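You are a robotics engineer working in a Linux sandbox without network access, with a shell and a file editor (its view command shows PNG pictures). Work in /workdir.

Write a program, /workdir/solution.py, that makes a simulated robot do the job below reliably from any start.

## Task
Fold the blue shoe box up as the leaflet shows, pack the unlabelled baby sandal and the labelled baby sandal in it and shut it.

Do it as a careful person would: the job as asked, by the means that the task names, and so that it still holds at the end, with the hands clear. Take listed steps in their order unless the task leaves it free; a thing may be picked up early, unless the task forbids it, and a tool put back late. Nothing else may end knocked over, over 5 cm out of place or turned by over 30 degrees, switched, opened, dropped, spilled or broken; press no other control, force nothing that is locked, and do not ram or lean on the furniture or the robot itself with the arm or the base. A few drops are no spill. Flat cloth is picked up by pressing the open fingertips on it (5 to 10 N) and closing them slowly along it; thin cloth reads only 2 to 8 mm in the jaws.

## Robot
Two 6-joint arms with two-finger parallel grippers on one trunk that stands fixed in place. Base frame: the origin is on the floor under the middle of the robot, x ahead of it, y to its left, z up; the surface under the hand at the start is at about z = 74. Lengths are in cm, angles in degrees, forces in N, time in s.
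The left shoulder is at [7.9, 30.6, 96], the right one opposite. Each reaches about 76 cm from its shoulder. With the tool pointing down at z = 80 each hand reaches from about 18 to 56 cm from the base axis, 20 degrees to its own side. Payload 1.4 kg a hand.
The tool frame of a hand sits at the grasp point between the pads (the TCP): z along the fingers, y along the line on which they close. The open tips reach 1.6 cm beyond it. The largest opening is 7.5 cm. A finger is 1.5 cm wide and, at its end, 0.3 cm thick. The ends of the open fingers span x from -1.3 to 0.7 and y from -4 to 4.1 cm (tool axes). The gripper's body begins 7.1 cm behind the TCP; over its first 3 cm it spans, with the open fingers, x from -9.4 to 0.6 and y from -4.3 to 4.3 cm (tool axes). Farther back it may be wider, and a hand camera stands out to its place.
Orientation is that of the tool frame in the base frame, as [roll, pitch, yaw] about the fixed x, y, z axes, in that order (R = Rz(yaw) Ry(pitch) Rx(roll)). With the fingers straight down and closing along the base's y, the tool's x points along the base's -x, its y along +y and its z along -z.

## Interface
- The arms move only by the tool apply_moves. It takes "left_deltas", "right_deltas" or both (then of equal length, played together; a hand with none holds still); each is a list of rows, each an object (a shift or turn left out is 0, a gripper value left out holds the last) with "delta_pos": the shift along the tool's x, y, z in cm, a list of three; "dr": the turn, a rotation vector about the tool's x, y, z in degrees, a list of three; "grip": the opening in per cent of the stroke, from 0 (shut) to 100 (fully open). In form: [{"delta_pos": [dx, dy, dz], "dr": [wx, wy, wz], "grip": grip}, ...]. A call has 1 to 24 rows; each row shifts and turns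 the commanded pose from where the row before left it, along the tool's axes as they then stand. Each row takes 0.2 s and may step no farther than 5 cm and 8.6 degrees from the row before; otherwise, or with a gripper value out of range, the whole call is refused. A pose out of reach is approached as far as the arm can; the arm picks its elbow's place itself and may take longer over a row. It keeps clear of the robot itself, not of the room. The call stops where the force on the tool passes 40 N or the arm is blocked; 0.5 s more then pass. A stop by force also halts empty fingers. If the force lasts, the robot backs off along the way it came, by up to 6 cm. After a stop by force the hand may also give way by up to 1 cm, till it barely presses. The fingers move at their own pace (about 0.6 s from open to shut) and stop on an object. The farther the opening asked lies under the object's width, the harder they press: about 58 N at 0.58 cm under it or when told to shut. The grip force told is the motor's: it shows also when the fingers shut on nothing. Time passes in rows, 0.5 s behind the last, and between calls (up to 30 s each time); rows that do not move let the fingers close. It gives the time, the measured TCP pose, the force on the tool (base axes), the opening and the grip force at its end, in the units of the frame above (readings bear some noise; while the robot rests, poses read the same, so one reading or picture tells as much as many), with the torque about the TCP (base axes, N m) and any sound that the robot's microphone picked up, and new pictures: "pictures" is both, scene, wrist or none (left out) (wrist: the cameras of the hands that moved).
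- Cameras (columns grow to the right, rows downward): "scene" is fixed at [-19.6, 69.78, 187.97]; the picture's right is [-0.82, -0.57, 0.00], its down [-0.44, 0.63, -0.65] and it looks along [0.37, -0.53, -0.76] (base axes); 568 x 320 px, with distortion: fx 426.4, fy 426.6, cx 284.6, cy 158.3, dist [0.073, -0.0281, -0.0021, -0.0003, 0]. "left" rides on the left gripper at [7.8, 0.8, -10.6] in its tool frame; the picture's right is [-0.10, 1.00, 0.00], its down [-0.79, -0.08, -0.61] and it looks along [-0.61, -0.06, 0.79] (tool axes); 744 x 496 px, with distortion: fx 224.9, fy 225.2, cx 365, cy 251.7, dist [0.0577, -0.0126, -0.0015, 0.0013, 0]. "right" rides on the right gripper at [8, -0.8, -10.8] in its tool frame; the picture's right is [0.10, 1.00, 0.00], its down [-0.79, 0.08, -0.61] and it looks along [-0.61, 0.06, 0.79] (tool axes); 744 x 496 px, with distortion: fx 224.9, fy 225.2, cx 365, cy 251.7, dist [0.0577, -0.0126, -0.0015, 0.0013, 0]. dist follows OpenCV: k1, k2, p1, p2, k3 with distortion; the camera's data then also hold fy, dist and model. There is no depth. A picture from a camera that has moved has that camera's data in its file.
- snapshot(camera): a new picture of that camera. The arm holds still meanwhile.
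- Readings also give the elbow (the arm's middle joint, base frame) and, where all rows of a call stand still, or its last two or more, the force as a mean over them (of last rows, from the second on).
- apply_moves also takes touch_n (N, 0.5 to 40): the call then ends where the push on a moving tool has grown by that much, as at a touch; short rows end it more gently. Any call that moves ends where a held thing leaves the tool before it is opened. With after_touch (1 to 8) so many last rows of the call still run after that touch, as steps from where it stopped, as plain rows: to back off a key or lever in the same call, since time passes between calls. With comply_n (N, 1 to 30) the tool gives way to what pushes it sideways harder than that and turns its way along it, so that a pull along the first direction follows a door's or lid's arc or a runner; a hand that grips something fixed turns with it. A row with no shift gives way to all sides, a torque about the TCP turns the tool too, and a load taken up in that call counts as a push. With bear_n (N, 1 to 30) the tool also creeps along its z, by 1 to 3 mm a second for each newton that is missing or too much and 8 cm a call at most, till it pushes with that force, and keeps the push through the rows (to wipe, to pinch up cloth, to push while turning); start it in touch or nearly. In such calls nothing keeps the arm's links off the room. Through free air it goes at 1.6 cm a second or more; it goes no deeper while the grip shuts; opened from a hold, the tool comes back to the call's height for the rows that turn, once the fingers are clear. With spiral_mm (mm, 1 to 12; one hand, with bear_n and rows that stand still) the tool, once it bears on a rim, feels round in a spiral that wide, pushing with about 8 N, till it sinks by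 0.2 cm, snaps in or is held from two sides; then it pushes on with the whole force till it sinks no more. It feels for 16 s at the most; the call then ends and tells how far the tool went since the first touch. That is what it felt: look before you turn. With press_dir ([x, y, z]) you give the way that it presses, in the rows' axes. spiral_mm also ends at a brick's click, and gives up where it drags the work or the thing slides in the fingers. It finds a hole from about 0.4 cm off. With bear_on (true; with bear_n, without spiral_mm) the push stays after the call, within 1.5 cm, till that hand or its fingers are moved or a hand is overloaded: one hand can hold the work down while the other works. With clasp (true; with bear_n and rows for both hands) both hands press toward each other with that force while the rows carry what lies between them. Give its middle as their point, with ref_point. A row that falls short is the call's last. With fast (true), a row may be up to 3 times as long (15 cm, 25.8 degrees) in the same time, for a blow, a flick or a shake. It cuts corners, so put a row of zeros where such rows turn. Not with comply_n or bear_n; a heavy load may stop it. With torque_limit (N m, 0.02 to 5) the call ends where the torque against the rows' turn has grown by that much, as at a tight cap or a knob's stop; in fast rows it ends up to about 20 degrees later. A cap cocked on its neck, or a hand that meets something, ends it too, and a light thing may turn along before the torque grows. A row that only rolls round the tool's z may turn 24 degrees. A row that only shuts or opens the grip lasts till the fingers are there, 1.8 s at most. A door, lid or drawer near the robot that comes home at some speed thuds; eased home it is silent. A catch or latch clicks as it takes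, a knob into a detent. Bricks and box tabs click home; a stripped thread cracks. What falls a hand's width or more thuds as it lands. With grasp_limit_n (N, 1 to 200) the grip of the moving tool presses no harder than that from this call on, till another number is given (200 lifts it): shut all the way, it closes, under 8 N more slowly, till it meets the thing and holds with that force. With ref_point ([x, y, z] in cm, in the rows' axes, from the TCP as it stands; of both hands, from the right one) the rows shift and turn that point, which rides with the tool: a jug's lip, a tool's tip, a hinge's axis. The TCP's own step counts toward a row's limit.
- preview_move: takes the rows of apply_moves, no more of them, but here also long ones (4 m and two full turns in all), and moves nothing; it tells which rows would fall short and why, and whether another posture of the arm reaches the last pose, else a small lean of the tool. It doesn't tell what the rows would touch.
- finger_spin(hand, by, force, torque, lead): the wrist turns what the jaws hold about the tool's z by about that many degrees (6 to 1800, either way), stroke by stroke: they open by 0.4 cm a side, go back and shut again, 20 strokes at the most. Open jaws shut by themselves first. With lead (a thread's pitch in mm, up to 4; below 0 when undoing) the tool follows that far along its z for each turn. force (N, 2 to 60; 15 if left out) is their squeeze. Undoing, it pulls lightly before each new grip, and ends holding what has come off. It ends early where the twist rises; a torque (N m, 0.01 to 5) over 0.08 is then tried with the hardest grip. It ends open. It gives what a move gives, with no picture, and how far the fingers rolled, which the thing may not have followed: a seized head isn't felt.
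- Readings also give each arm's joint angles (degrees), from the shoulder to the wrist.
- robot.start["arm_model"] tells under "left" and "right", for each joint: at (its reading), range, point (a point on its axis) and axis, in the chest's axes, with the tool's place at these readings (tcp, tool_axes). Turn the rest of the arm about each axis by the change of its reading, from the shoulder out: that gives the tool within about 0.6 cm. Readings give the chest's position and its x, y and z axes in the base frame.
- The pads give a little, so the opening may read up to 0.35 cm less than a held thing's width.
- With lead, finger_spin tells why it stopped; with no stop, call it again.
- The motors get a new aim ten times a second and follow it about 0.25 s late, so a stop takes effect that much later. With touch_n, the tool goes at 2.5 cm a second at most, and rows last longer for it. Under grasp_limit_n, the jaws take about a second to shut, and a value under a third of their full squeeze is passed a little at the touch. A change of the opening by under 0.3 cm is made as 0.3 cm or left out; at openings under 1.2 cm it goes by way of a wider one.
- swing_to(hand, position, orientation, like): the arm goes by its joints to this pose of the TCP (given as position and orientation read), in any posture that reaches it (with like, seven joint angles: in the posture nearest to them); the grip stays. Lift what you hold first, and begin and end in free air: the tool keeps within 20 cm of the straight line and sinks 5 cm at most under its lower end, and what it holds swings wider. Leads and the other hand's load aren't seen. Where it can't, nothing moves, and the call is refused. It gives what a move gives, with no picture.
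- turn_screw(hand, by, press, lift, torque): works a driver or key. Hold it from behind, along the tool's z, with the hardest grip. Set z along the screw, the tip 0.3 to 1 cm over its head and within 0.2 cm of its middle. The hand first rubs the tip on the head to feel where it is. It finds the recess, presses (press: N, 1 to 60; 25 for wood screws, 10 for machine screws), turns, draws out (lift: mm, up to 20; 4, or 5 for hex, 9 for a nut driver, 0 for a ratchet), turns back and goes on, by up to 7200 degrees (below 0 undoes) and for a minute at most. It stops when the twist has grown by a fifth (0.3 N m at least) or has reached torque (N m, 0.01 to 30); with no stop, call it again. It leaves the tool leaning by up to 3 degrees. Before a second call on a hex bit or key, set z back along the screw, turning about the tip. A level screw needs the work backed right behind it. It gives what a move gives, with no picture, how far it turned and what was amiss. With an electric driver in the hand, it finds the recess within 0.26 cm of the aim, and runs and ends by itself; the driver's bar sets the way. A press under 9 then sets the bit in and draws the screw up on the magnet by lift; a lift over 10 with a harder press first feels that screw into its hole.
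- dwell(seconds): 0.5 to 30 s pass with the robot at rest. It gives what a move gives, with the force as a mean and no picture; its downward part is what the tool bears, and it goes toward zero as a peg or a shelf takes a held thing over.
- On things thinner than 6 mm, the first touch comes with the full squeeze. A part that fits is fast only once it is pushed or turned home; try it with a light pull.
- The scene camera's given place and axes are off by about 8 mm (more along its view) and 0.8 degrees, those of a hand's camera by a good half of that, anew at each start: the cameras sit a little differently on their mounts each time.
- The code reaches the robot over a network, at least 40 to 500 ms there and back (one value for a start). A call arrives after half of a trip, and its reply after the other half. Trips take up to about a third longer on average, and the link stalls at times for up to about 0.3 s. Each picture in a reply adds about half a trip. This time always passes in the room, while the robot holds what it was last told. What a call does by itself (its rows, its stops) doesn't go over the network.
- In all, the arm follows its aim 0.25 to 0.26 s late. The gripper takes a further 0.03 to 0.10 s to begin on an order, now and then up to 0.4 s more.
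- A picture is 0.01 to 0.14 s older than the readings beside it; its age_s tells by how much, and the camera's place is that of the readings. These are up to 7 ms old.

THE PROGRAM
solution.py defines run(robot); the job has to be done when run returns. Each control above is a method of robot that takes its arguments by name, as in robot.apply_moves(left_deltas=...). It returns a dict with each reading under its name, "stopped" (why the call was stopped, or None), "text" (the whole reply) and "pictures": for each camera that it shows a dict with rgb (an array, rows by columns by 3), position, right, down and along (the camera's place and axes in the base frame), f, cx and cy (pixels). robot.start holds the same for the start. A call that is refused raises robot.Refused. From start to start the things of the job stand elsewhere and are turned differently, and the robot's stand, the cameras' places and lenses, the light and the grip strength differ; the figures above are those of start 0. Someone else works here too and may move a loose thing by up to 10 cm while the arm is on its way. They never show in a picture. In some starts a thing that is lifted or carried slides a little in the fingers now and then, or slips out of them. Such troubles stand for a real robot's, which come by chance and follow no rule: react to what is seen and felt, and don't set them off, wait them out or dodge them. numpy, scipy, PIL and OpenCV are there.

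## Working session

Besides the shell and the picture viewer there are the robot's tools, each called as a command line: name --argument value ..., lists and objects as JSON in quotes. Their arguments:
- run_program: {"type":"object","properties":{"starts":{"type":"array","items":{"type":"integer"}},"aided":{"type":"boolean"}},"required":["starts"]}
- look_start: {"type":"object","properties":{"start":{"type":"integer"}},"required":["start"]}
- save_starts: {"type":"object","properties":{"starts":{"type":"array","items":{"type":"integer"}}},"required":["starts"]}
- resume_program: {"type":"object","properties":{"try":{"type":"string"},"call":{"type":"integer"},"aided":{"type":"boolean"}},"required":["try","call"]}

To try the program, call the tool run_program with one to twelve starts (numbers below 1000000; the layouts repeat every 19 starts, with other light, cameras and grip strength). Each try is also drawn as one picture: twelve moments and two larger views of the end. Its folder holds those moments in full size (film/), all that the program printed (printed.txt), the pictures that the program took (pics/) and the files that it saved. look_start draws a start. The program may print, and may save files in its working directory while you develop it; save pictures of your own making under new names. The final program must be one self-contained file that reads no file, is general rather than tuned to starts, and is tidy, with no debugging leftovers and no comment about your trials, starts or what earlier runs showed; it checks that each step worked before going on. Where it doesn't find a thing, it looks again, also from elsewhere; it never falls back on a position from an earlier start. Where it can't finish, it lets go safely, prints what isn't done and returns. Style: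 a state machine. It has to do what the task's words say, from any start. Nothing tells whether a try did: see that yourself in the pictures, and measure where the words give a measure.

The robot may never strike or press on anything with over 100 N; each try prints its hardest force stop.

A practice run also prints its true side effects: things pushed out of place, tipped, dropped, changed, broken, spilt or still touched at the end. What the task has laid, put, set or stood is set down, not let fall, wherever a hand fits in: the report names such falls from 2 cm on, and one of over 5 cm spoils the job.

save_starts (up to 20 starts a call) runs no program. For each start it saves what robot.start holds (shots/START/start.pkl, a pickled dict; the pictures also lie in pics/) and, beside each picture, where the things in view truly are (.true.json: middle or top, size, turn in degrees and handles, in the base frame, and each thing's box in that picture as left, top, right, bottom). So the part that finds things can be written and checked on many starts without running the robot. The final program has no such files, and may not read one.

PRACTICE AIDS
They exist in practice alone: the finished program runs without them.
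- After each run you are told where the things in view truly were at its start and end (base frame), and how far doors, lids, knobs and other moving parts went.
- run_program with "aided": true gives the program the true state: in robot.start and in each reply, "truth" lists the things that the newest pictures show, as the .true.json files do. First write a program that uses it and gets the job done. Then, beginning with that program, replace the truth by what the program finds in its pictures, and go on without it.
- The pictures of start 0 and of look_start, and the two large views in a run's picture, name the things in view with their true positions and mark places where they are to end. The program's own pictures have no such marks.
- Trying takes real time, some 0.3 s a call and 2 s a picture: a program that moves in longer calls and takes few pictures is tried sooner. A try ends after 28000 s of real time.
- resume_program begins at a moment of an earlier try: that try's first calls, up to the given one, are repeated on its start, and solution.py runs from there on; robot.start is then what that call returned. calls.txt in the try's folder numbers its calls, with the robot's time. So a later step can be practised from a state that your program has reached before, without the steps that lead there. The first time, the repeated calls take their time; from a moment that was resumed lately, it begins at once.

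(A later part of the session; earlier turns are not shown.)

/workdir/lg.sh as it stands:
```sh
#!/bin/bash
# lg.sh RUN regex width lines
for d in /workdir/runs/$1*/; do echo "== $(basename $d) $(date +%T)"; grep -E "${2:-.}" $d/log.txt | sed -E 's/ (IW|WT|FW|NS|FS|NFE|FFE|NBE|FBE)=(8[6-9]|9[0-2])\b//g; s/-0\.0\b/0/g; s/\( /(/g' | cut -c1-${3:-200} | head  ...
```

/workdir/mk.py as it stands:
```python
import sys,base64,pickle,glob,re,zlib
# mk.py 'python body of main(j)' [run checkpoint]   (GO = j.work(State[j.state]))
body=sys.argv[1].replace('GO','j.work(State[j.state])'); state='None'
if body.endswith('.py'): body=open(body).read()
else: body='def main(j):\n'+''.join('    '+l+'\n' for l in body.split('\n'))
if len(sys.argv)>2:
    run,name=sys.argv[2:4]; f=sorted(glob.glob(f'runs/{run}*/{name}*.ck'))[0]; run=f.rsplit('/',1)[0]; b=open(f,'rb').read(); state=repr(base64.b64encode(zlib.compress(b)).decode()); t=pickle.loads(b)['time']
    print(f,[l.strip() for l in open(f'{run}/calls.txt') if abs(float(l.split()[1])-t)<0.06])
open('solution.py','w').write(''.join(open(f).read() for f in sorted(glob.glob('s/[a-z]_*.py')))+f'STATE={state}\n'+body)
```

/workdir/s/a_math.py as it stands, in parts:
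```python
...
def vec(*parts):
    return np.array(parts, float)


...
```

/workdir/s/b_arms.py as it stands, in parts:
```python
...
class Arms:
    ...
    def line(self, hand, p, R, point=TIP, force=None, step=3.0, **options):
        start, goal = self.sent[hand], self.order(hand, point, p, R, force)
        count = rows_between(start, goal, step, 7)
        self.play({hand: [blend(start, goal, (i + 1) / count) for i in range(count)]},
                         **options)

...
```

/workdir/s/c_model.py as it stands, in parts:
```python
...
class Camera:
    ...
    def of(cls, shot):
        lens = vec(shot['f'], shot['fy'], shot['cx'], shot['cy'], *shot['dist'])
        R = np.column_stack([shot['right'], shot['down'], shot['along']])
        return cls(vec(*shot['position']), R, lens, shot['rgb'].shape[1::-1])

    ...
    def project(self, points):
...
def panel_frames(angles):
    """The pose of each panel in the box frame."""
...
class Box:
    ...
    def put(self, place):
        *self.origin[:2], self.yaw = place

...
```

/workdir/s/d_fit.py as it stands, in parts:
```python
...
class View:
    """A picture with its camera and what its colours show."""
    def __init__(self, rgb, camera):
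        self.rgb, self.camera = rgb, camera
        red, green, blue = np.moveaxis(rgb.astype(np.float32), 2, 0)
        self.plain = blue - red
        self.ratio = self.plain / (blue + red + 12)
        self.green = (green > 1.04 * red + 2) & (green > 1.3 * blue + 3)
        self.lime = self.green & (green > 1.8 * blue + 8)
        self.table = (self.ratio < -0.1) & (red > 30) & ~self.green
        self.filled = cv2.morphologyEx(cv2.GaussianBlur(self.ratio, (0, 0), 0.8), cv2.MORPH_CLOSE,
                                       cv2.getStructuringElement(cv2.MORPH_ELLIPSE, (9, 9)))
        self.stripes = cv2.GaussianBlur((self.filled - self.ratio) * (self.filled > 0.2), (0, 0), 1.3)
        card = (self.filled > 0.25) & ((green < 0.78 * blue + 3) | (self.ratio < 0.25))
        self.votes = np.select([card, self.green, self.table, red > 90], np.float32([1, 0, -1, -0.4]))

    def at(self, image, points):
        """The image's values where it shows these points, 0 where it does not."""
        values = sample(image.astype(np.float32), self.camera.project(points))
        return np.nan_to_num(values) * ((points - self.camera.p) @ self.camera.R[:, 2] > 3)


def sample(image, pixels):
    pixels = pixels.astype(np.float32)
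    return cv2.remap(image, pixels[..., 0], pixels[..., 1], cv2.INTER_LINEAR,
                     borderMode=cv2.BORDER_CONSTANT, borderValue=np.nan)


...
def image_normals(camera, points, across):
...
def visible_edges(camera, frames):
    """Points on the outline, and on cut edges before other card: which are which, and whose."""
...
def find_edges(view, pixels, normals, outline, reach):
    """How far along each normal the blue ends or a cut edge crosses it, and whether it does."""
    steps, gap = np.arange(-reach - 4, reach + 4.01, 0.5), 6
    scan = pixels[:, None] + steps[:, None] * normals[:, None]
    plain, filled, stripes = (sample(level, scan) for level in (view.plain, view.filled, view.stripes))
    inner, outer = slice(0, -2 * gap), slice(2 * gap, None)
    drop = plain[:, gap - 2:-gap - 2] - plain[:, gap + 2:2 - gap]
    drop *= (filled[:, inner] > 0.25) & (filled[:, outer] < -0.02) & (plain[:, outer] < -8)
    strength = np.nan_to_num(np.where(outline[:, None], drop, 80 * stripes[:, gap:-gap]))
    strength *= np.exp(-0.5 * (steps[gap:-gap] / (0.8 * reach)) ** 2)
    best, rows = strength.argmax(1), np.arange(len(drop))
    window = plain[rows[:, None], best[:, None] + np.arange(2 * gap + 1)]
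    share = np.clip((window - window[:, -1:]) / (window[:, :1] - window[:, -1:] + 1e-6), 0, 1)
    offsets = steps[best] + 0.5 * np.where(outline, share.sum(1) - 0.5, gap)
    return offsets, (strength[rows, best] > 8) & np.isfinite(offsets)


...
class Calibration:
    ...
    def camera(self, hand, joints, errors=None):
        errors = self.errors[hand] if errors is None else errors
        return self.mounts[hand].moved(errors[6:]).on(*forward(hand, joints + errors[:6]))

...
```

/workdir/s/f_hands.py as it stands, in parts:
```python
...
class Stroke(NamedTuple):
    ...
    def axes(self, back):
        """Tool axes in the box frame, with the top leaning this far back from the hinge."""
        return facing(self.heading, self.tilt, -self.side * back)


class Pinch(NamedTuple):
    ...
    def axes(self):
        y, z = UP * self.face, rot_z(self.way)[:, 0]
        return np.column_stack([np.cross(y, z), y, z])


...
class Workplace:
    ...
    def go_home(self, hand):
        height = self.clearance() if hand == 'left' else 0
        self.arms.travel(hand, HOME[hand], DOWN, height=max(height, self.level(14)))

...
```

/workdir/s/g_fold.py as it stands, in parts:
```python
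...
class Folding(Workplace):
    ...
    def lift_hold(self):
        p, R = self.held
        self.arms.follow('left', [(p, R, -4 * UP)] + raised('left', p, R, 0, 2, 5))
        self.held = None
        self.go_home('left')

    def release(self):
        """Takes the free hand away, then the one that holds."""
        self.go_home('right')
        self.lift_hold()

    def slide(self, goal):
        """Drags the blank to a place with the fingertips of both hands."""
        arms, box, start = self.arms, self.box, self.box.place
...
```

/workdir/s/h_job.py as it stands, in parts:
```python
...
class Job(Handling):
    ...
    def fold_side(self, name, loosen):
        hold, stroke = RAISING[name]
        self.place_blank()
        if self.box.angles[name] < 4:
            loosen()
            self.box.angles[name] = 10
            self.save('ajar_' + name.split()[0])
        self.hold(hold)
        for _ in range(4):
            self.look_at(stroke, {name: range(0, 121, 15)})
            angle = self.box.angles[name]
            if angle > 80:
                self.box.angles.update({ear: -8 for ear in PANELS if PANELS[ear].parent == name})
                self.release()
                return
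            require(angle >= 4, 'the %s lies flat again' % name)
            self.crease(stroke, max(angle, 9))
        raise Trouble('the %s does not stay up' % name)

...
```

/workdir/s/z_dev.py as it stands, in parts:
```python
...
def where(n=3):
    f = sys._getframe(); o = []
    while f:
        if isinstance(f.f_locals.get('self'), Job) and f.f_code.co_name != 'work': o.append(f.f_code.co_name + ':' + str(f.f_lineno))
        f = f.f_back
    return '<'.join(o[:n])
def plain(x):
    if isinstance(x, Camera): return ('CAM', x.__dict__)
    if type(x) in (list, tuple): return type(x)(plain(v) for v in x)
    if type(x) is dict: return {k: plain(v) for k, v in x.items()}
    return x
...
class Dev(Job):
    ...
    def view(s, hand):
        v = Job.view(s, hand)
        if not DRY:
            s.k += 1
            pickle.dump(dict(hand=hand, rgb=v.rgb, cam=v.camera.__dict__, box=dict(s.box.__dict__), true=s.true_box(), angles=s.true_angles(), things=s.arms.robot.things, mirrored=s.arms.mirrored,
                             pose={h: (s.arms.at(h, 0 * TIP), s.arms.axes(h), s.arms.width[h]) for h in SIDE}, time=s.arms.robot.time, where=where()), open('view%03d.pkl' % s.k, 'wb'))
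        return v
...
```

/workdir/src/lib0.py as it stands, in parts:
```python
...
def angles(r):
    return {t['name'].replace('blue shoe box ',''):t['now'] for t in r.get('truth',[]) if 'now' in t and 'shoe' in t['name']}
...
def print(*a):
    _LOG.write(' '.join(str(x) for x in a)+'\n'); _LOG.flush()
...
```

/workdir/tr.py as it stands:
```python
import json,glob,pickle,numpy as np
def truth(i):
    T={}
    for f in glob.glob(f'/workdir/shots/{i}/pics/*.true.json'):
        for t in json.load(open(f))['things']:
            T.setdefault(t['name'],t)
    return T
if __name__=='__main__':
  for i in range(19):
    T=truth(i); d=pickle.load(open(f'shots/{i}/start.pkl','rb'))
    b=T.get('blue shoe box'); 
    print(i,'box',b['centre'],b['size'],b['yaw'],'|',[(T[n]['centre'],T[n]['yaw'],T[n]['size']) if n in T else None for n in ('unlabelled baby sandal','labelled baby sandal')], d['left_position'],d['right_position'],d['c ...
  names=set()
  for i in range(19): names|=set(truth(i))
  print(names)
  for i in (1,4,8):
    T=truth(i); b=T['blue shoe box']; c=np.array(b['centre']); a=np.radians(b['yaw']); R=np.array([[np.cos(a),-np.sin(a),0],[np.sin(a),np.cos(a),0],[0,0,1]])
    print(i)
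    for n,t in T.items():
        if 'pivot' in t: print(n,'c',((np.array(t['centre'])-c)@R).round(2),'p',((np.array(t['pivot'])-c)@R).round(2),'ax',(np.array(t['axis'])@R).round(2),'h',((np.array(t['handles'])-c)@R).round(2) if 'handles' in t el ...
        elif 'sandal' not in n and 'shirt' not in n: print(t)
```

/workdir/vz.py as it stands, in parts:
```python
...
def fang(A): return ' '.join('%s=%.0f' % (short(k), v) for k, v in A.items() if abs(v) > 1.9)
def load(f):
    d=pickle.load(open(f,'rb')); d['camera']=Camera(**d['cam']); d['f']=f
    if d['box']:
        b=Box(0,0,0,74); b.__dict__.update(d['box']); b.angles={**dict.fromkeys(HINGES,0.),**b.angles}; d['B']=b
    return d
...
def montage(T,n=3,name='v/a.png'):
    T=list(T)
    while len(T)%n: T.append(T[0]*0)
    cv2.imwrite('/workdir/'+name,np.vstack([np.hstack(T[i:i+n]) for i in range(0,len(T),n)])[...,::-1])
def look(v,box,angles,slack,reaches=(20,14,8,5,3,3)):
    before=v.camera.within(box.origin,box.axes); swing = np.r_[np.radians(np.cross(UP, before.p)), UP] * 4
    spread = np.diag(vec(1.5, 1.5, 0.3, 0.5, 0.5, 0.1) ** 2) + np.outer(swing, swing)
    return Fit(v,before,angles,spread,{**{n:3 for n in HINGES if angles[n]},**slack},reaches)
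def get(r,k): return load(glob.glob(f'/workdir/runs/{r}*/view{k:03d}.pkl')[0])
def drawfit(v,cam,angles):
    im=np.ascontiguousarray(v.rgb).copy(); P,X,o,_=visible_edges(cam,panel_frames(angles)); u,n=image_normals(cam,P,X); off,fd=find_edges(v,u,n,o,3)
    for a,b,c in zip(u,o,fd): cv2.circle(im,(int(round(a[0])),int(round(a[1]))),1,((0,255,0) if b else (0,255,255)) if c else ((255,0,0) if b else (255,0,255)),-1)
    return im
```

resume_program --try "059_start3" --call 117 --aided true

```text
start 3: the program ran to its end; ended at 451 s after 58 calls; force stops 0; side effects: bx box right side is still touched; picture: runs/061_start3/film.png
truly, at the start (base frame, cm): blue shoe box middle [51.7, -16.1, 74.1], turned 18.0 degrees; unlabelled baby sandal middle [40.7, 33.8, 76.6], turned -51.0 degrees; blue shoe box inside top [51.6, -16.0, 74.2], turned 18.0 degrees; labelled baby sandal middle [46.1, -45.6, 76.6], turned 119.0 degrees; blue shoe box left side middle [40.3, -19.9, 74.1], turned to -0.0 degrees (shut 90.0, open 0.0); blue shoe box left back ear middle [36.7, -8.7, 74.1], turned to 0.0 degrees (shut 90.0, open 0.0); blue shoe box left front ear middle [44.0, -31.0, 74.1], turned to -0.0 degrees (shut 90.0, open 0.0); blue shoe box back wall middle [47.8, -4.3, 74.1], turned to -0.0 degrees (shut 90.0, open 0.0); blue shoe box front wall middle [55.6, -27.9, 74.1], turned to -0.0 degrees (shut 90.0, open 0.0); blue shoe box left lid wing middle [33.6, 4.0, 74.1], turned to 0.0 degrees (shut 90.0, open 0.0); blue shoe box wall top middle [56.7, -31.3, 74.1], turned to -0.0 degrees (shut 90.0, open 0.0); folded child t-shirt middle [50.1, 60.8, 79.1], turned -90.0 degrees; blue shoe box inner wall middle [57.8, -34.7, 74.1], turned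 to -0.0 degrees (shut 90.0, open 0.0); blue shoe box lid flap middle [40.4, 17.9, 74.1], turned to 0.0 degrees (shut 90.0, open 0.0); folded child t-shirt middle [50.3, 61.5, 77.1], turned -89.0 degrees; blue shoe box lid middle [44.0, 7.0, 74.1], turned to -0.0 degrees (shut 90.0, open 0.0)
truly, at the end (base frame, cm): blue shoe box middle [43.5, -12.3, 74.1], turned 1.0 degrees; unlabelled baby sandal middle [38.3, 33.5, 76.6], turned -87.0 degrees; blue shoe box inside top [43.5, -12.2, 74.2], turned 1.0 degrees; labelled baby sandal middle [49.6, -52.0, 76.6], turned 116.0 degrees; blue shoe box right side middle [52.2, -12.2, 77.5], turned to 88.0 degrees (shut 90.0, open 0.0); blue shoe box right front ear middle [53.0, -23.8, 77.4], turned to -12.4 degrees (shut 90.0, open 0.0); blue shoe box front wall middle [43.7, -24.7, 74.2], turned to 0.5 degrees (shut 90.0, open 0.0); blue shoe box left side middle [31.6, -12.5, 74.6], turned to 8.8 degrees (shut 90.0, open 0.0); blue shoe box left back ear middle [31.4, -0.8, 74.7], turned to 0.7 degrees (shut 90.0, open 0.0); blue shoe box wall top middle [43.7, -28.3, 74.2], turned to 0.4 degrees (shut 90.0, open 0.0); blue shoe box right back ear middle [52.7, -0.5, 77.4], turned to -12.4 degrees (shut 90.0, open 0.0); blue shoe box inner wall middle [43.8, -31.9, 74.2], turned to -0.0 degrees (shut 90.0, open 0.0); blue shoe box back wall middle [43.3, 0.1, 74.2], turned to 1.2 degrees (shut 90.0, open 0.0); blue shoe box left front ear middle [31.8, -24.2, 74.6], turned to 0.2 degrees (shut 90.0, open 0.0); blue shoe box left lid wing middle [32.3, 12.3, 74.3], turned to 1.4 degrees (shut 90.0, open 0.0); blue shoe box lid middle [43.2, 12.0, 74.2], turned to -1.5 degrees (shut 90.0, open 0.0)
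truly, parts that move: blue shoe box left side turns from 90 (shut) to 0 (open) degrees: -0 at the start, -1.6 to 43.3 on the way, 8.8 at the end; blue shoe box left back ear turns from 90 (shut) to 0 (open) degrees: 0 at the start, 0 to 0.7 on the way, 0.7 at the end; blue shoe box left front ear turns from 90 (shut) to 0 (open) degrees: -0 at the start, -0 to 0.2 on the way, 0.2 at the end; blue shoe box back wall turns from 90 (shut) to 0 (open) degrees: -0 at the start, -0 to 16.1 on the way, 1.2 at the end; blue shoe box front wall turns from 90 (shut) to 0 (open) degrees: -0 at the start, -0 to 0.5 on the way, 0.5 at the end; blue shoe box left lid wing turns from 90 (shut) to 0 (open) degrees: 0 at the start, 0 to 4.7 on the way, 1.4 at the end; blue shoe box wall top turns from 90 (shut) to 0 (open) degrees: -0 at the start, -0 to 0.4 on the way, 0.4 at the end; blue shoe box inner wall turns from 90 (shut) to 0 (open) degrees: -0 at the start, -0 to -0 on the way, -0 at the end
folding the near side up: the box is not where it was
folding the near side up: a move ended early: out of reach
```

```bash
cd /workdir && ./lg.sh 061 . 200 90
```

```text
== 061_start3 06:04:55
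CHECKPOINT far_side6 281.5 
look 1 l 285.9 129/0 e0.3  | dA  box (39.5 -13.0 3.7) err (-0.4 -0.2 -0.3)
## held 290.9 l (10.6 6.5 -0.3) lag (-5.8 6.7 -9.6) w 0.0 (39.9 -12.8 4.0 0.0) 
look 2 r 294.9 87/2 e0.2  | dA  box (39.5 -12.6 3.8) err (-0.4 0.2 -0.2)
## pushed 0.39 303.1 r (-15.0 -3.7 -0.4) lag (4.7 2.1 1.2) w 7.49 (39.9 -12.8 4.0 0.0) 
## pried 305.6 r (-14.5 -3.7 4.4) lag (4.3 2.0 1.9) w 7.49 (40.0 -12.8 4.0 10.0) NS=5 BW=3 FS=10
## pried 308.4 r (-10.5 -3.7 13.9) lag (2.8 0.8 -0.1) w 7.49 (41.4 -12.7 4.0 34.0) NS=8 BW=12 L=5 FWi=4 FS=34
CHECKPOINT ajar_far7 328.1 
look 3 l 332.1 158/6 e0.6  | dA  box (39.7 -12.8 3.4) err (-0.2 0.0 -0.6)
## held 336.9 l (-3.4 7.6 -0.4) lag (-5.2 8.5 -6.9) w 0.0 (39.9 -12.8 4.0 0.0) FS=10
look 4 r 341.0 113/36 e0.3  FS=6 | dA  box (39.5 -12.5 3.7) err (-0.4 0.3 -0.3)
## half 350.6 r (13.1 -4.2 3.6) lag (-5.2 -0.2 -1.1) w 7.49 (39.8 -12.8 4.0 0.0) FS=44
## creased 365.2 r (4.3 -4.1 2.4) lag (-6.3 -1.1 -2.7) w 3.02 (39.8 -12.8 3.0 0.0) FBE=-28 FS=148 FFE=-28
look 5 r 370.1 185/63 e0.6  | dA FBE=12 FFE=12 box (39.5 -11.9 3.4) err (-0.3 0.9 0.4)
CHECKPOINT near_side8 381.7 
look 6 r 385.7 142/71 e0.8 BAD | dA FBE=4 FFE=4 (39.8 -12.8 3.0 0.0)
## TROUBLE NEAR_SIDE: the box is not where it was 385.7 (39.8 -12.8 3.0 0.0) FBE=-12 FFE=-12
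   at require:23 < look:959 < take:1198 < loosen_near_side:1565 < fold_side:1580
CHECKPOINT near_side9 397.2 lost
look 7 r 401.1 189/8 e0.6  1.10(40.0 -12.0 0.0) 1.10(40.0 -12.0 6.0) | dA  box (39.6 -12.6 3.1) err (-0.2 0.2 0.1)
look 8 r 410.1 156/72 e0.8  | dA FBE=4 FFE=4 box (39.4 -12.8 3.7) err (-0.4 0 0.7)
## pinched 415.5 r (8.8 -4.0 4.3) lag (-0.1 0 -0.2) w 0.17 (39.9 -12.8 4.0 0.0) FBE=-12 FFE=-12
look 9 l 422.8 101/5 e0.6  | dA FBE=4 FFE=4 box (43.3 -12.7 0.8) err (-0.2 -0.4 -0.2)
## held 427.5 l (-11.2 4.5 0.0) lag (-5.1 7.2 -6.6) w 0.0 (43.5 -12.3 1.0 0.0) FBE=-12 FFE=-12
## bent 442.3 r (2.6 -3.9 15.8) lag (-0.2 -0.1 0.6) w 0.17 (41.1 -12.4 1.0 43.0) NS=43 BW=16 NW=5 L=4 FBE=-12 FS=61 FFE=-12
!! STOP 449.6 None ['row 3 (row 3: the arm would meet the other arm; short by 0.5 cm and 0.0 degrees)'] go_home:1013<lift_hold:1053<loosen_near_side:1571
!! KEY 449.6 left hand out of reach, approached as far as the arm can row 3 (row 3: the arm would meet the other arm; short by 0.5 cm and 0.0 degrees) go_home:1013
## TROUBLE NEAR_SIDE: a move ended early: out of reach 449.6 (43.5 -12.3 1.0 0.0) NS=9 FBE=-12 FFE=-12
   at play:274 < travel:303 < go_home:1013 < lift_hold:1053 < loosen_near_side:1571
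HALT 449.6 NS=9 FBE=-12 FFE=-12
```

```bash
cd /workdir && cat > sv.py <<'E'
import sys
exec(open('/workdir/vz.py').read())
# sv.py run k1,k2 : draws the fit of dumped views, begun from the true angles (t) or the believed ones
T=[]
for k in sys.argv[2].split(','):
    d=get(sys.argv[1],int(k.rstrip('t'))); v=View(d['rgb'],d['camera']); A={**d['B'].angles,**(d['angles'] if k.endswith('t') else {})}
    f=look(v,d['B'],A,{}); print(k,d['where'],f.count,f.wrong,fang(f.angles),'| true',fang(d['angles'])); T.append(drawfit(v,f.camera,f.angles))
montage(T,min(len(T),2))
E
python3 sv.py 061 4,5,6,6t
```

```text
4 look:949<look_at:1112<fold_side:1585 112 35 FS=7 | true FS=10
5 look:949<look_at:1112<fold_side:1585 68 87 FS=6 | true FBE=-12 FS=88 FFE=-12
6 look:949<take:1198<loosen_near_side:1565 142 71 FS=88 FFE=-6 FBE=-13 | true FBE=-12 FS=88 FFE=-12
6t look:949<take:1198<loosen_near_side:1565 133 72 FS=88 FWi=3 FFE=-7 FBE=-12 | true FBE=-12 FS=88 FFE=-12
```

View /workdir/v/a.png

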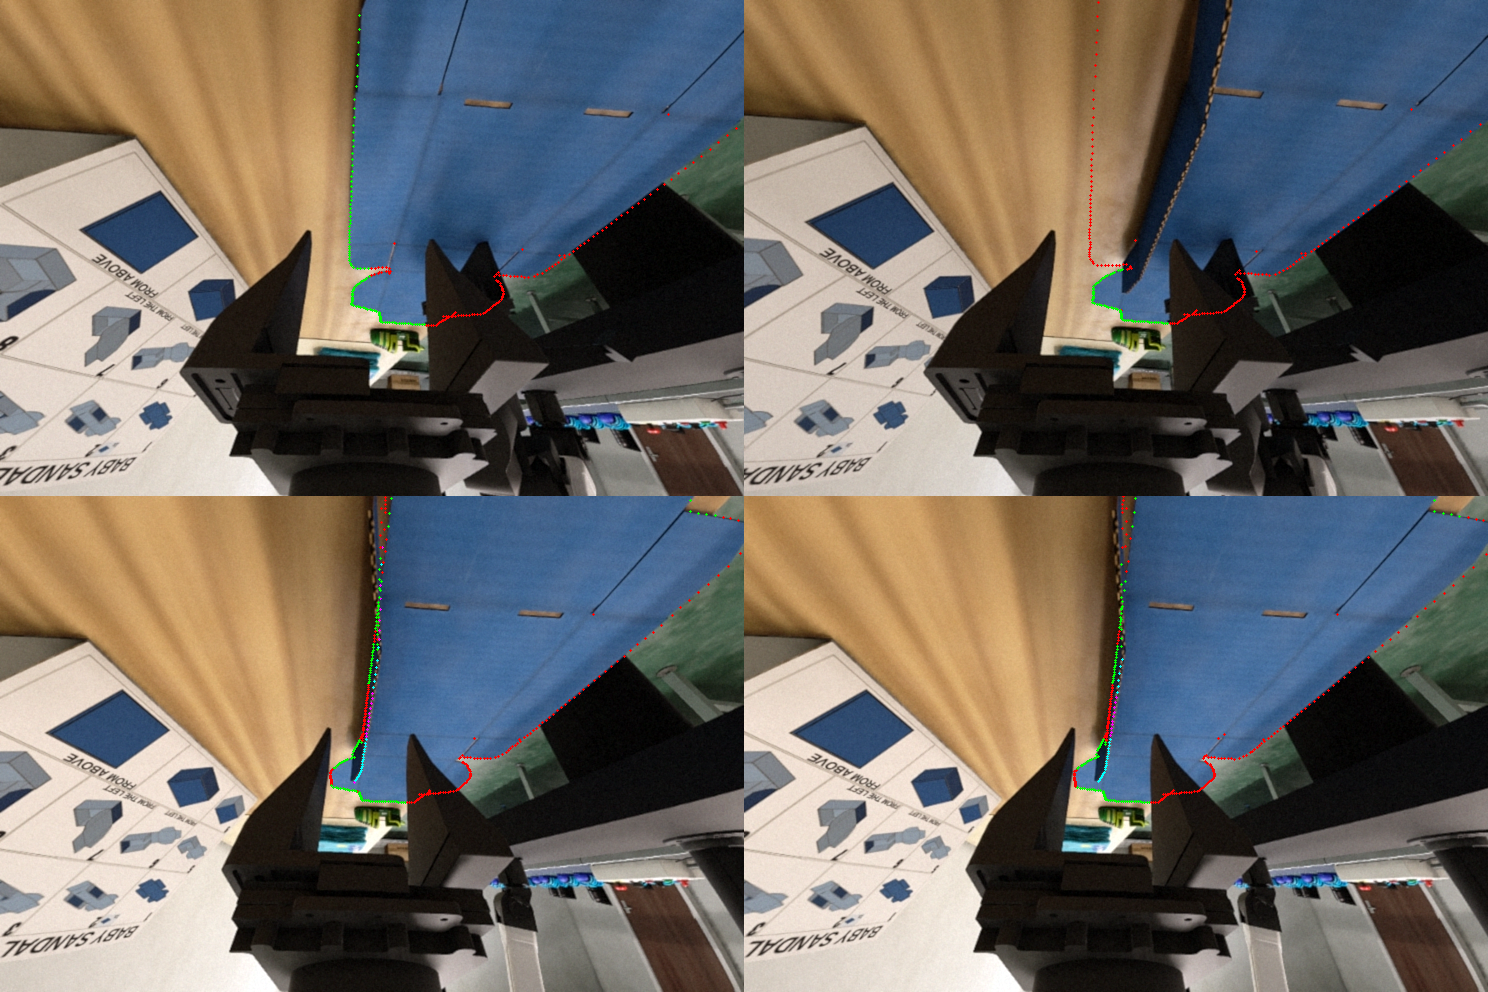

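```bash
cd /workdir && cat > t12.py <<'E'
exec(open('/workdir/vz.py').read())
from tr import truth
T=[]
for i in range(19):
    d=pickle.load(open(f'shots/{i}/start.pkl','rb')); s=d['pictures']['right']; v=View(s['rgb'],Camera.of(s)); edge=[t for n,t in truth(i).items() if 'shirt' in n]
    e=edge[0]['centre'][0]-21 if edge else 14
    P=np.array([[[x,y,74.] for x in np.arange(e-8,e-2,1) for y in np.arange(-45,-15,2)]]); u=v.camera.project(P)
    c=np.stack([sample(v.rgb[...,k].astype(np.float32),u)[0] for k in range(3)],1); c=c[np.isfinite(c).all(1)]; c=c[c.max(1)>35]
    card=v.rgb[(v.filled>0.3)&(v.votes>0)]
    print(i,round(e),len(c),np.median(c,0) if len(c) else None,'card',np.median(card,0),'table',np.median(v.rgb[v.table],0))
    T.append(cv2.resize(v.rgb,None,fx=.4,fy=.4))
montage(T,5)
E
python3 t12.py
```

```text
0 14 0 None card [ 42.  77. 112.] table [120.  91.  47.]
1 19 11 [35.7 43.5 38. ] card [ 40.  77. 116.] table [120.  96.  57.]
2 24 84 [82.6 95.3 90.7] card [ 59. 101. 146.] table [147. 122.  82.]
3 29 60 [66.4 71.5 64.2] card [ 63.  97. 139.] table [157. 119.  71.]
4 19 51 [72.6 68.3 58.6] card [ 42.  76. 111.] table [112.  85.  50.]
5 19 0 None card [ 42.  74. 108.] table [123.  92.  50.]
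6 19 64 [65.  67.  64.1] card [ 58. 103. 151.] table [156. 125.  77.]
7 19 76 [68.7 70.7 78.5] card [ 37.  74. 122.] table [119.  95.  64.]
8 29 35 [44.4 54.7 43.6] card [ 45.  81. 125.] table [126. 102.  68.]
9 14 0 None card [ 41.  77. 116.] table [127.  99.  58.]
10 24 84 [85.8 87.4 85.8] card [ 58.  96. 140.] table [159. 124.  81.]
11 19 62 [65.  65.3 62.4] card [ 50.  86. 124.] table [134. 104.  63.]
12 24 83 [139.1 154.8 143.1] card [ 51.  93. 136.] table [134. 106.  63.]
13 14 43 [61.4 62.4 56.7] card [ 43.  82. 119.] table [120.  93.  47.]
14 24 0 None card [ 40.  74. 110.] table [119.  93.  55.]
15 14 25 [58.1 60.  57.1] card [ 40.  74. 112.] table [114.  87.  50.]
16 14 0 None card [ 35.  72. 111.] table [107.  87.  50.]
17 14 0 None card [ 40.  80. 122.] table [130. 104.  60.]
18 29 61 [ 87.7 105.3 102.7] card [ 60.  99. 148.] table [152. 123.  84.]
```

View /workdir/v/a.png

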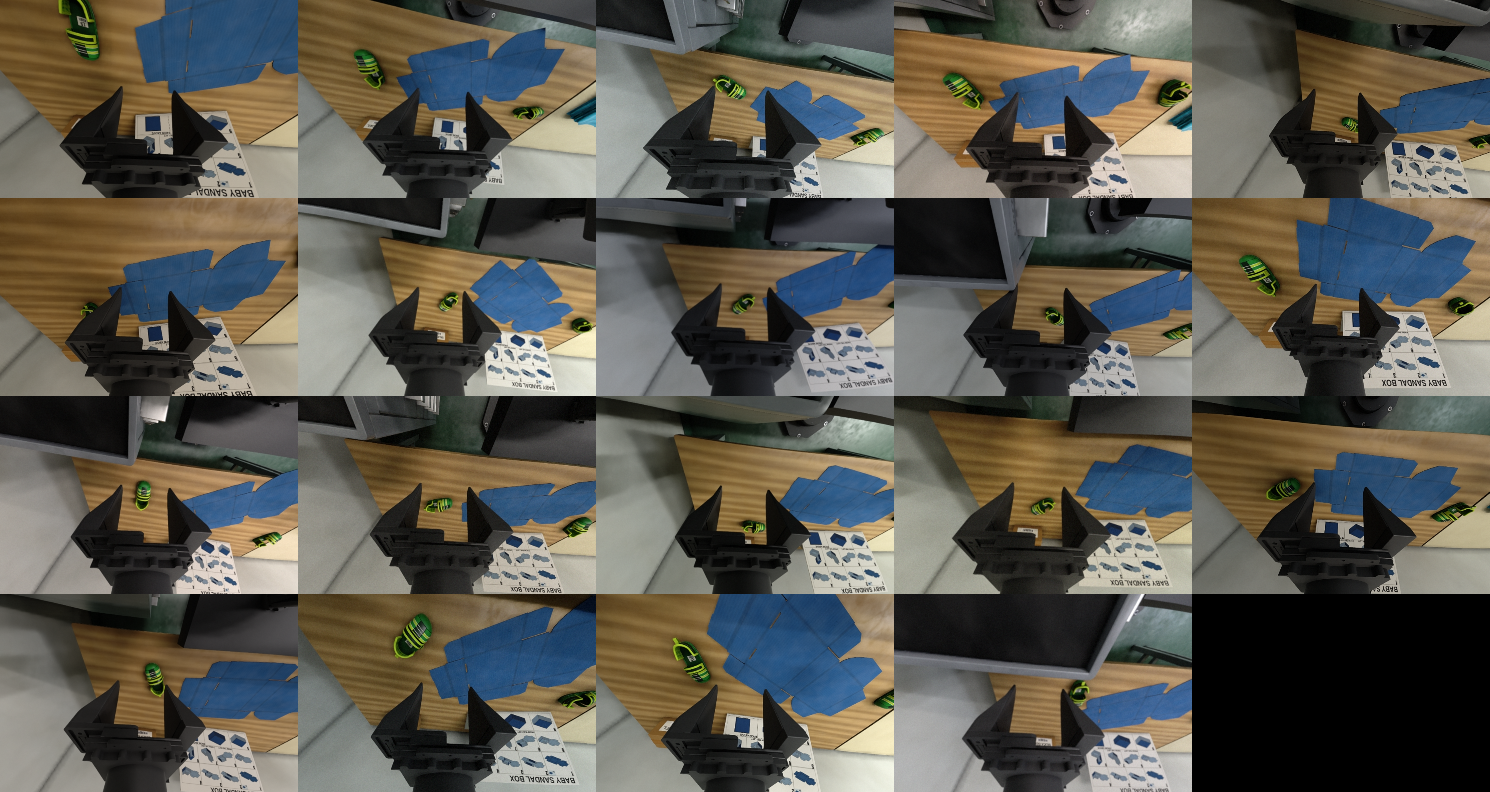

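```bash
cd /workdir && cat t7.py | head -30; cat > t13.py <<'E'
# refit all dumped views from a disturbed true place; report errors
exec(open('/workdir/vz.py').read())
rng=np.random.default_rng(0); E=[]
for f in sorted(glob.glob('runs/0[456]*/view*.pkl')):
    d=load(f)
    if d['true'] is None or 'B' not in d or d['true'][3]>3: continue
    v=View(d['rgb'],d['camera']); B=d['B']; A={**B.angles,**d['angles']}; A['base']=0; A={k:(a if abs(a)>1.5 else 0) for k,a in A.items()}
    B.put(d['true'][:3]); f0=look(v,B,A,{}); B.put(d['true'][:3]+rng.normal(size=3)*(.7,.7,1.5)); f1=look(v,B,{k:a+(a!=0)*rng.normal()*3 for k,a in A.items()},{})
    E.append((f0.count,f0.wrong,f0.good,f1.good,np.linalg.norm(f0.camera.p-f1.camera.p),max(abs(f1.angles[k]-A[k]) for k in A)))
    if not f1.good or not f0.good or E[-1][4]>0.6: print(f[5:],d.get('where',''),np.array(E[-1]))
E=np.array(E); print(len(E),E.mean(0))
E
python3 t13.py; python3 - <<'E'
s=open('/workdir/s/d_fit.py').read()
s=s.replace("""        card = (self.filled > 0.25)""","""        rows, columns = np.indices(red.shape)
        gripper = (rows > 215) & (abs(columns - camera.lens[2]) < rows - 140)
        self.ground = np.float32(np.where(gripper, (self.filled < -0.02) & (self.plain < -8),
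                                          self.filled < 0.16))
        card = (self.filled > 0.25)""")
s=s.replace("""    plain, filled, stripes = (sample(level, scan) for level in (view.plain, view.filled, view.stripes))
    inner, outer = slice(0, -2 * gap), slice(2 * gap, None)
""","""    plain, filled, ground, stripes = (sample(level, scan) for level in
                                      (view.plain, view.filled, view.ground, view.stripes))
""")
s=s.replace("(filled[:, inner] > 0.25) & (filled[:, outer] < -0.02) & (plain[:, outer] < -8)","(filled[:, :-2 * gap] > 0.25) & (ground[:, 2 * gap:] > 0.5)")
open('/workdir/s/d_fit.py','w').write(s)
E
echo; python3 t13.py
```

```text
exec(open('/workdir/vz.py').read())
import time
def look(v,box,angles,slack,reaches=(20,14,8,5,3,3)):
    before=v.camera.within(box.origin,box.axes); swing = np.r_[np.radians(np.cross(UP, before.p)), UP] * 4
    spread = np.diag(vec(1.5, 1.5, 0.3, 0.5, 0.5, 0.1) ** 2) + np.outer(swing, swing)
    return Fit(v,before,angles,spread,{**{n:3 for n in HINGES if angles[n]},**slack},reaches)
T=[]
for f in sorted(glob.glob('runs/04[56]*/view*.pkl')+glob.glob('runs/053*/view*.pkl')):
    d=load(f)
    if not d['hinges']: continue
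    h=d['hinges'][0]; v=View(d['rgb'],d['camera']); A={**d['B'].angles}; t0=time.time()
    A={k:(round(a/5)*5 if abs(a)>3 else 0) for k,a in A.items()}
    R=range(5,60,6) if h=='back wall' else range(0,125,15)
    F=sorted([look(v,d['B'],{**A,h:a},{h:8}) for a in R],key=lambda f:-f.score); b=F[0]
    other=[x for x in F if abs(x.angles[h]-b.angles[h])>12][:1]
    print(f[5:8],f[-7:-4],short(h),'true %.0f est %.0f'%(d['angles'][h],b.angles[h]),'n',b.count,'wrong',b.wrong,'e %.2f s %.0f'%(b.error,b.score),[(round(x.angles[h]),round(x.score)) for x in other],'sd %.1f'%np.sqrt(np.linalg.inv(b.sureness)[6+HINGES.index(h),6+HINGES.index(h)]),'|',fang({k:b.angles[k]-d['angles'][k] for k in d['angles']}),'%.1fs'%(time.time()-t0))
041_start15/view025.pkl  [142.   10.    1.    1.    1.    5.1]
045_start15/view013.pkl  [166.   33.    1.    1.    1.5   3.4]
046_start15/view012.pkl  [175.   35.    1.    1.    1.7   5.9]
046_start15/view017.pkl  [100.   22.    1.    1.    0.7   5.7]
051_start15/view028.pkl  [118.    0.    1.    1.    0.9   7.8]
053_start15/view034.pkl  [147.   62.    1.    1.    1.8   6.8]
054_start15/view036.pkl  [0.  0.  0.  0.  0.8 5.8]

041_start15/view025.pkl  [142.   10.    1.    1.    1.    5.1]
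045_start15/view013.pkl  [167.   33.    1.    1.    1.5   3.4]
045_start15/view015.pkl  [170.   10.    1.    1.    0.8   4.8]
046_start15/view012.pkl  [177.   35.    1.    1.    1.7   5.9]
051_start15/view028.pkl  [119.    1.    1.    1.    0.9   7.6]
052_start15/view030.pkl  [397.   13.    1.    1.    0.8   5.4]
054_start15/view036.pkl  [0.  0.  0.  0.  0.8 5.8]Traceback (most recent call last):
  File "/workdir/t13.py", line 9, in <module>
    E.append((f0.count,f0.wrong,f0.good,f1.good,np.linalg.norm(f0.camera.p-f1.camera.p),max(abs(f1.angles[k]-A[k]) for k in A)))
              ^^^^^^^^
AttributeError: 'Fit' object has no attribute 'count'
Traceback (most recent call last):
  File "/workdir/t13.py", line 9, in <module>
    E.append((f0.count,f0.wrong,f0.good,f1.good,np.linalg.norm(f0.camera.p-f1.camera.p),max(abs(f1.angles[k]-A[k]) for k in A)))
              ^^^^^^^^
AttributeError: 'Fit' object has no attribute 'count'
```

```bash
cd /workdir && sed -i "s/    E.append((f0.count/    if not hasattr(f0,'count'): continue\n    E.append((f0.count/; s#runs/0\[456\]\*/view#runs/0[56][35-9091]*/view#" t13.py && python3 t13.py | tail -22; python3 sv.py 061 4,6,8
```

```text
053_start15/view034.pkl  [210.   26.    1.    0.    6.8  10.1]
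055_start15/view039.pkl  [222.   26.    1.    1.    0.9  15. ]
055_start15/view046.pkl  [163.   15.    1.    1.    1.    7.1]
055_start15/view048.pkl  [172.   13.    1.    1.    1.9   9.8]
058_start15/view048.pkl  [135.   41.    1.    0.    0.1  11.3]
058_start15/view050.pkl  [131.   19.    1.    1.    1.    7.3]
059_start15/view006.pkl lift:1424<lay_aside:1488<lay_out:1561 [27.  0.  0.  0.  0.  0.]
059_start3/view012.pkl scout:1404<lay_aside:1482<lay_out:1561 [106.    0.    1.    0.    0.3   0.1]
106 [187.9  13.6   1.    1.    0.2   3.9]
4 look:949<look_at:1112<fold_side:1585 160 36 FS=7 | true FS=10
6 look:949<take:1198<loosen_near_side:1565 196 69 FS=88 FFE=-6 FBE=-13 | true FBE=-12 FS=88 FFE=-12
8 look:949<take:1198<loosen_near_side:1565 212 73 FS=88 FFE=-6 FBE=-13 | true FBE=-12 FS=88 FFE=-12
```

```bash
cd /workdir && cat > t14.py <<'E'
exec(open('/workdir/vz.py').read())
for k in (4,6):
    d=get('061',k); v=View(d['rgb'],d['camera']); f=look(v,d['B'],d['B'].angles,{})
    P,X,o,ow=visible_edges(f.camera,panel_frames(f.angles)); u,n=image_normals(f.camera,P,X); off,fd=find_edges(v,u,n,o,3)
    i,ou=sample(v.votes,u+n*vec(-4,4)[:,None,None]); w=~fd&np.where(o,(i<-.3)|(ou>.5),i*ou>.5)
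    print(k,Counter(zip(ow[w].tolist(),o[w].tolist(),(i[w]<-.3).tolist(),(ou[w]>.5).tolist()))); print(u[w][::4].round().tolist())
E
python3 t14.py
```

```text
4 Counter({('flap', True, True, False): 13, ('lid', True, True, False): 8, ('near wing', True, True, False): 4, ('near side', True, False, True): 2, ('far wing', True, False, True): 2, ('far back ear', True, False, True): 2, ('base', True, False, True): 1, ('back wall', True, False, True): 1, ('lid', True, False, True): 1, ('far side', True, False, True): 1})
[[521.0, 248.0], [445.0, 316.0], [453.0, 313.0], [431.0, 325.0], [438.0, 323.0], [443.0, 319.0], [664.0, 114.0], [455.0, 315.0], [385.0, 271.0]]
6 Counter({('far side', True, True, False): 17, ('base', True, True, False): 15, ('flap', True, True, False): 12, ('lid', True, True, False): 8, ('far front ear', True, True, False): 8, ('back wall', True, True, False): 2, ('near wing', True, True, False): 2, ('base', True, False, True): 1, ('front wall', True, False, True): 1, ('near side', True, False, True): 1, ('far front ear', True, True, True): 1, ('far back ear', False, False, True): 1, ('far back ear', True, True, False): 1})
[[375.0, 135.0], [367.0, 202.0], [365.0, 218.0], [363.0, 229.0], [383.0, 65.0], [421.0, 298.0], [428.0, 296.0], [411.0, 306.0], [417.0, 303.0], [421.0, 300.0], [430.0, 297.0], [363.0, 233.0], [364.0, 222.0], [366.0, 211.0], [368.0, 193.0], [385.0, 16.0], [385.0, 1.0], [354.0, 286.0]]
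```

```bash
cd /workdir && python3 - <<'E'
s=open('s/d_fit.py').read()
s=s.replace("self.table = (self.ratio < -0.1) & (red > 30) & ~self.green","self.table = (self.plain < -14 - 0.05 * (blue + red)) & ~self.green")
s=s.replace("""np.float32(np.where(gripper, (self.filled < -0.02) & (self.plain < -8),
                                          self.filled < 0.16))""","""np.float32((self.filled < 0.16) & (self.table | ~gripper))""")
open('s/d_fit.py','w').write(s)
s=open('s/g_fold.py').read()
s=s.replace("""        self.held = None
        self.go_home('left')
""","""        self.held = None
""").replace("""        self.go_home('right')
        self.lift_hold()
""","""        self.go_home('right')
        self.lift_hold()
        self.go_home('left')
""")
open('s/g_fold.py','w').write(s)
s=open('s/h_job.py').read()
s=s.replace("""        self.lift_hold()
        self.drag""","""        self.lift_hold()
        self.arms.line('left', self.box.at(-12, 24, 9), self.arms.axes('left'))
        self.go_home('left')
        self.drag""")
s=s.replace("ear: -8 for ear","ear: -11 for ear")
open('s/h_job.py','w').write(s)
E
python3 t13.py | tail -12; python3 sv.py 061 4,6,8; python3 mk.py 'j.limit=2; GO' 061 near_side8; python3 dry.py 3 4 | cut -c1-150 | head -20
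```

```text
053_start15/view034.pkl  [209.   26.    1.    0.    6.8  10.1]
055_start15/view039.pkl  [208.   27.    1.    1.    0.9  13.3]
055_start15/view046.pkl  [157.   13.    1.    1.    1.3   9.2]
055_start15/view048.pkl  [165.   23.    1.    1.    0.9  10.8]
058_start15/view050.pkl  [124.   20.    1.    1.    1.    6.1]
059_start15/view006.pkl lift:1424<lay_aside:1488<lay_out:1561 [27.  0.  0.  0.  0.  0.]
059_start3/view012.pkl scout:1404<lay_aside:1482<lay_out:1561 [106.    0.    1.    0.    0.3   0.1]
106 [183.9  13.4   1.    1.    0.2   3.9]
4 look:949<look_at:1112<fold_side:1585 163 20 FS=7 | true FS=10
6 look:949<take:1198<loosen_near_side:1565 207 65 FS=88 FFE=-6 FBE=-13 | true FBE=-12 FS=88 FFE=-12
8 look:949<take:1198<loosen_near_side:1565 224 69 FS=88 FFE=-6 FBE=-13 | true FBE=-12 FS=88 FFE=-12
runs/061_start3/near_side8.ck ['150 381.7 s apply_moves']
bend:1210 < loosen_near_side:1572 < fold_side:1585 | hands 3.4 ('phi', 'plate', 12)
bend:1213 < loosen_near_side:1572 < fold_side:1585 | hands 3.4 ('phi', 'plate', 0)
crease:1177 < fold_side:1597 < near_side:1605 | command 4.3 ('phi', 'f2up')
crease:1177 < fold_side:1597 < near_side:1605 | hands 2.6 ('plate', 'f2up', 10)
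crease:1182 < fold_side:1597 < near_side:1605 | hands 2.8 ('plate', 'f2up', 0)
take:1199 < swing_by:1229 < ears:1617 | command 3.5 ('fore', 'cam')
take:1199 < swing_by:1229 < ears:1617 | joint 1.8
take:1203 < swing_by:1229 < ears:1617 | command 3.6 ('q5', 'cam')
hold:1048 < front:1627 | card 0.6 ('left', 'f1up')
roll_front:1259 < front:1633 | card 1.1 ('right', 'f2up')
lock_front:1272 < front:1637 | card 1.1 ('right', 'plate')
lock_front:1272 < front:1637 | card 0.1 ('right', 'plate')
lock_front:1272 < front:1637 | card 0.1 ('right', 'plate')
lock_front:1272 < front:1637 | card 0.1 ('right', 'plate')
lock_front:1272 < front:1637 | card 0.1 ('right', 'plate')
lock_front:1272 < front:1637 | card 0.1 ('right', 'plate')
withdraw:1034 < front:1640 | card 0.6 ('right', 'plate')
go_home:1016 < release:1059 < front:1644 | joint 2.1
lift_hold:1054 < release:1060 < front:1644 | card 0.5 ('left', 'f1up')
back:1654 | card 0.3 ('left', 'f2up')
```

```bash
cd /workdir && ls && ls runs | tail -8 && grep -n "CHECKPOINT" runs/061*/log.txt; tail -5 runs/061*/calls.txt; wc -l s/*.py
```

```text
cal.pkl
dev.py
dry.py
final.py
fm.py
h2.py
h3.py
hopt.py
kc.pkl
kc.py
kc2.py
kc3.py
kc4.py
kc5.py
kin_fit.py
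lg.sh
m1.py
m2.py
m3.py
mk.py
mont.py
p1.py
p2.py
p3.py
p4.py
p5.py
pics
runs
s
s_058
sd1.py
shots
solution.py
spheres.pkl
src
start0
sv.py
t.py
t10.py
t11.py
t12.py
t13.py
t14.py
t2.py
t3.py
t4.py
t5.py
t6.py
t7.py
t8.py
t9.py
tr.py
v
vz.py
056_start15
057_start15
058_start15
059_start15
059_start2
059_start3
060_start3
061_start3
1:CHECKPOINT far_side6 281.5 
8:CHECKPOINT ajar_far7 328.1 
15:CHECKPOINT near_side8 381.7 
19:CHECKPOINT near_side9 397.2 lost
171 442.3 s dwell
172 445.9 s apply_moves
173 447.9 s apply_moves
174 449.6 s apply_moves
175 450.2 s snapshot
  164 s/a_math.py
  161 s/b_arms.py
  176 s/c_model.py
  253 s/d_fit.py
   54 s/e_sandal.py
  227 s/f_hands.py
  331 s/g_fold.py
  414 s/h_job.py
  120 s/z_dev.py
 1900 total
```

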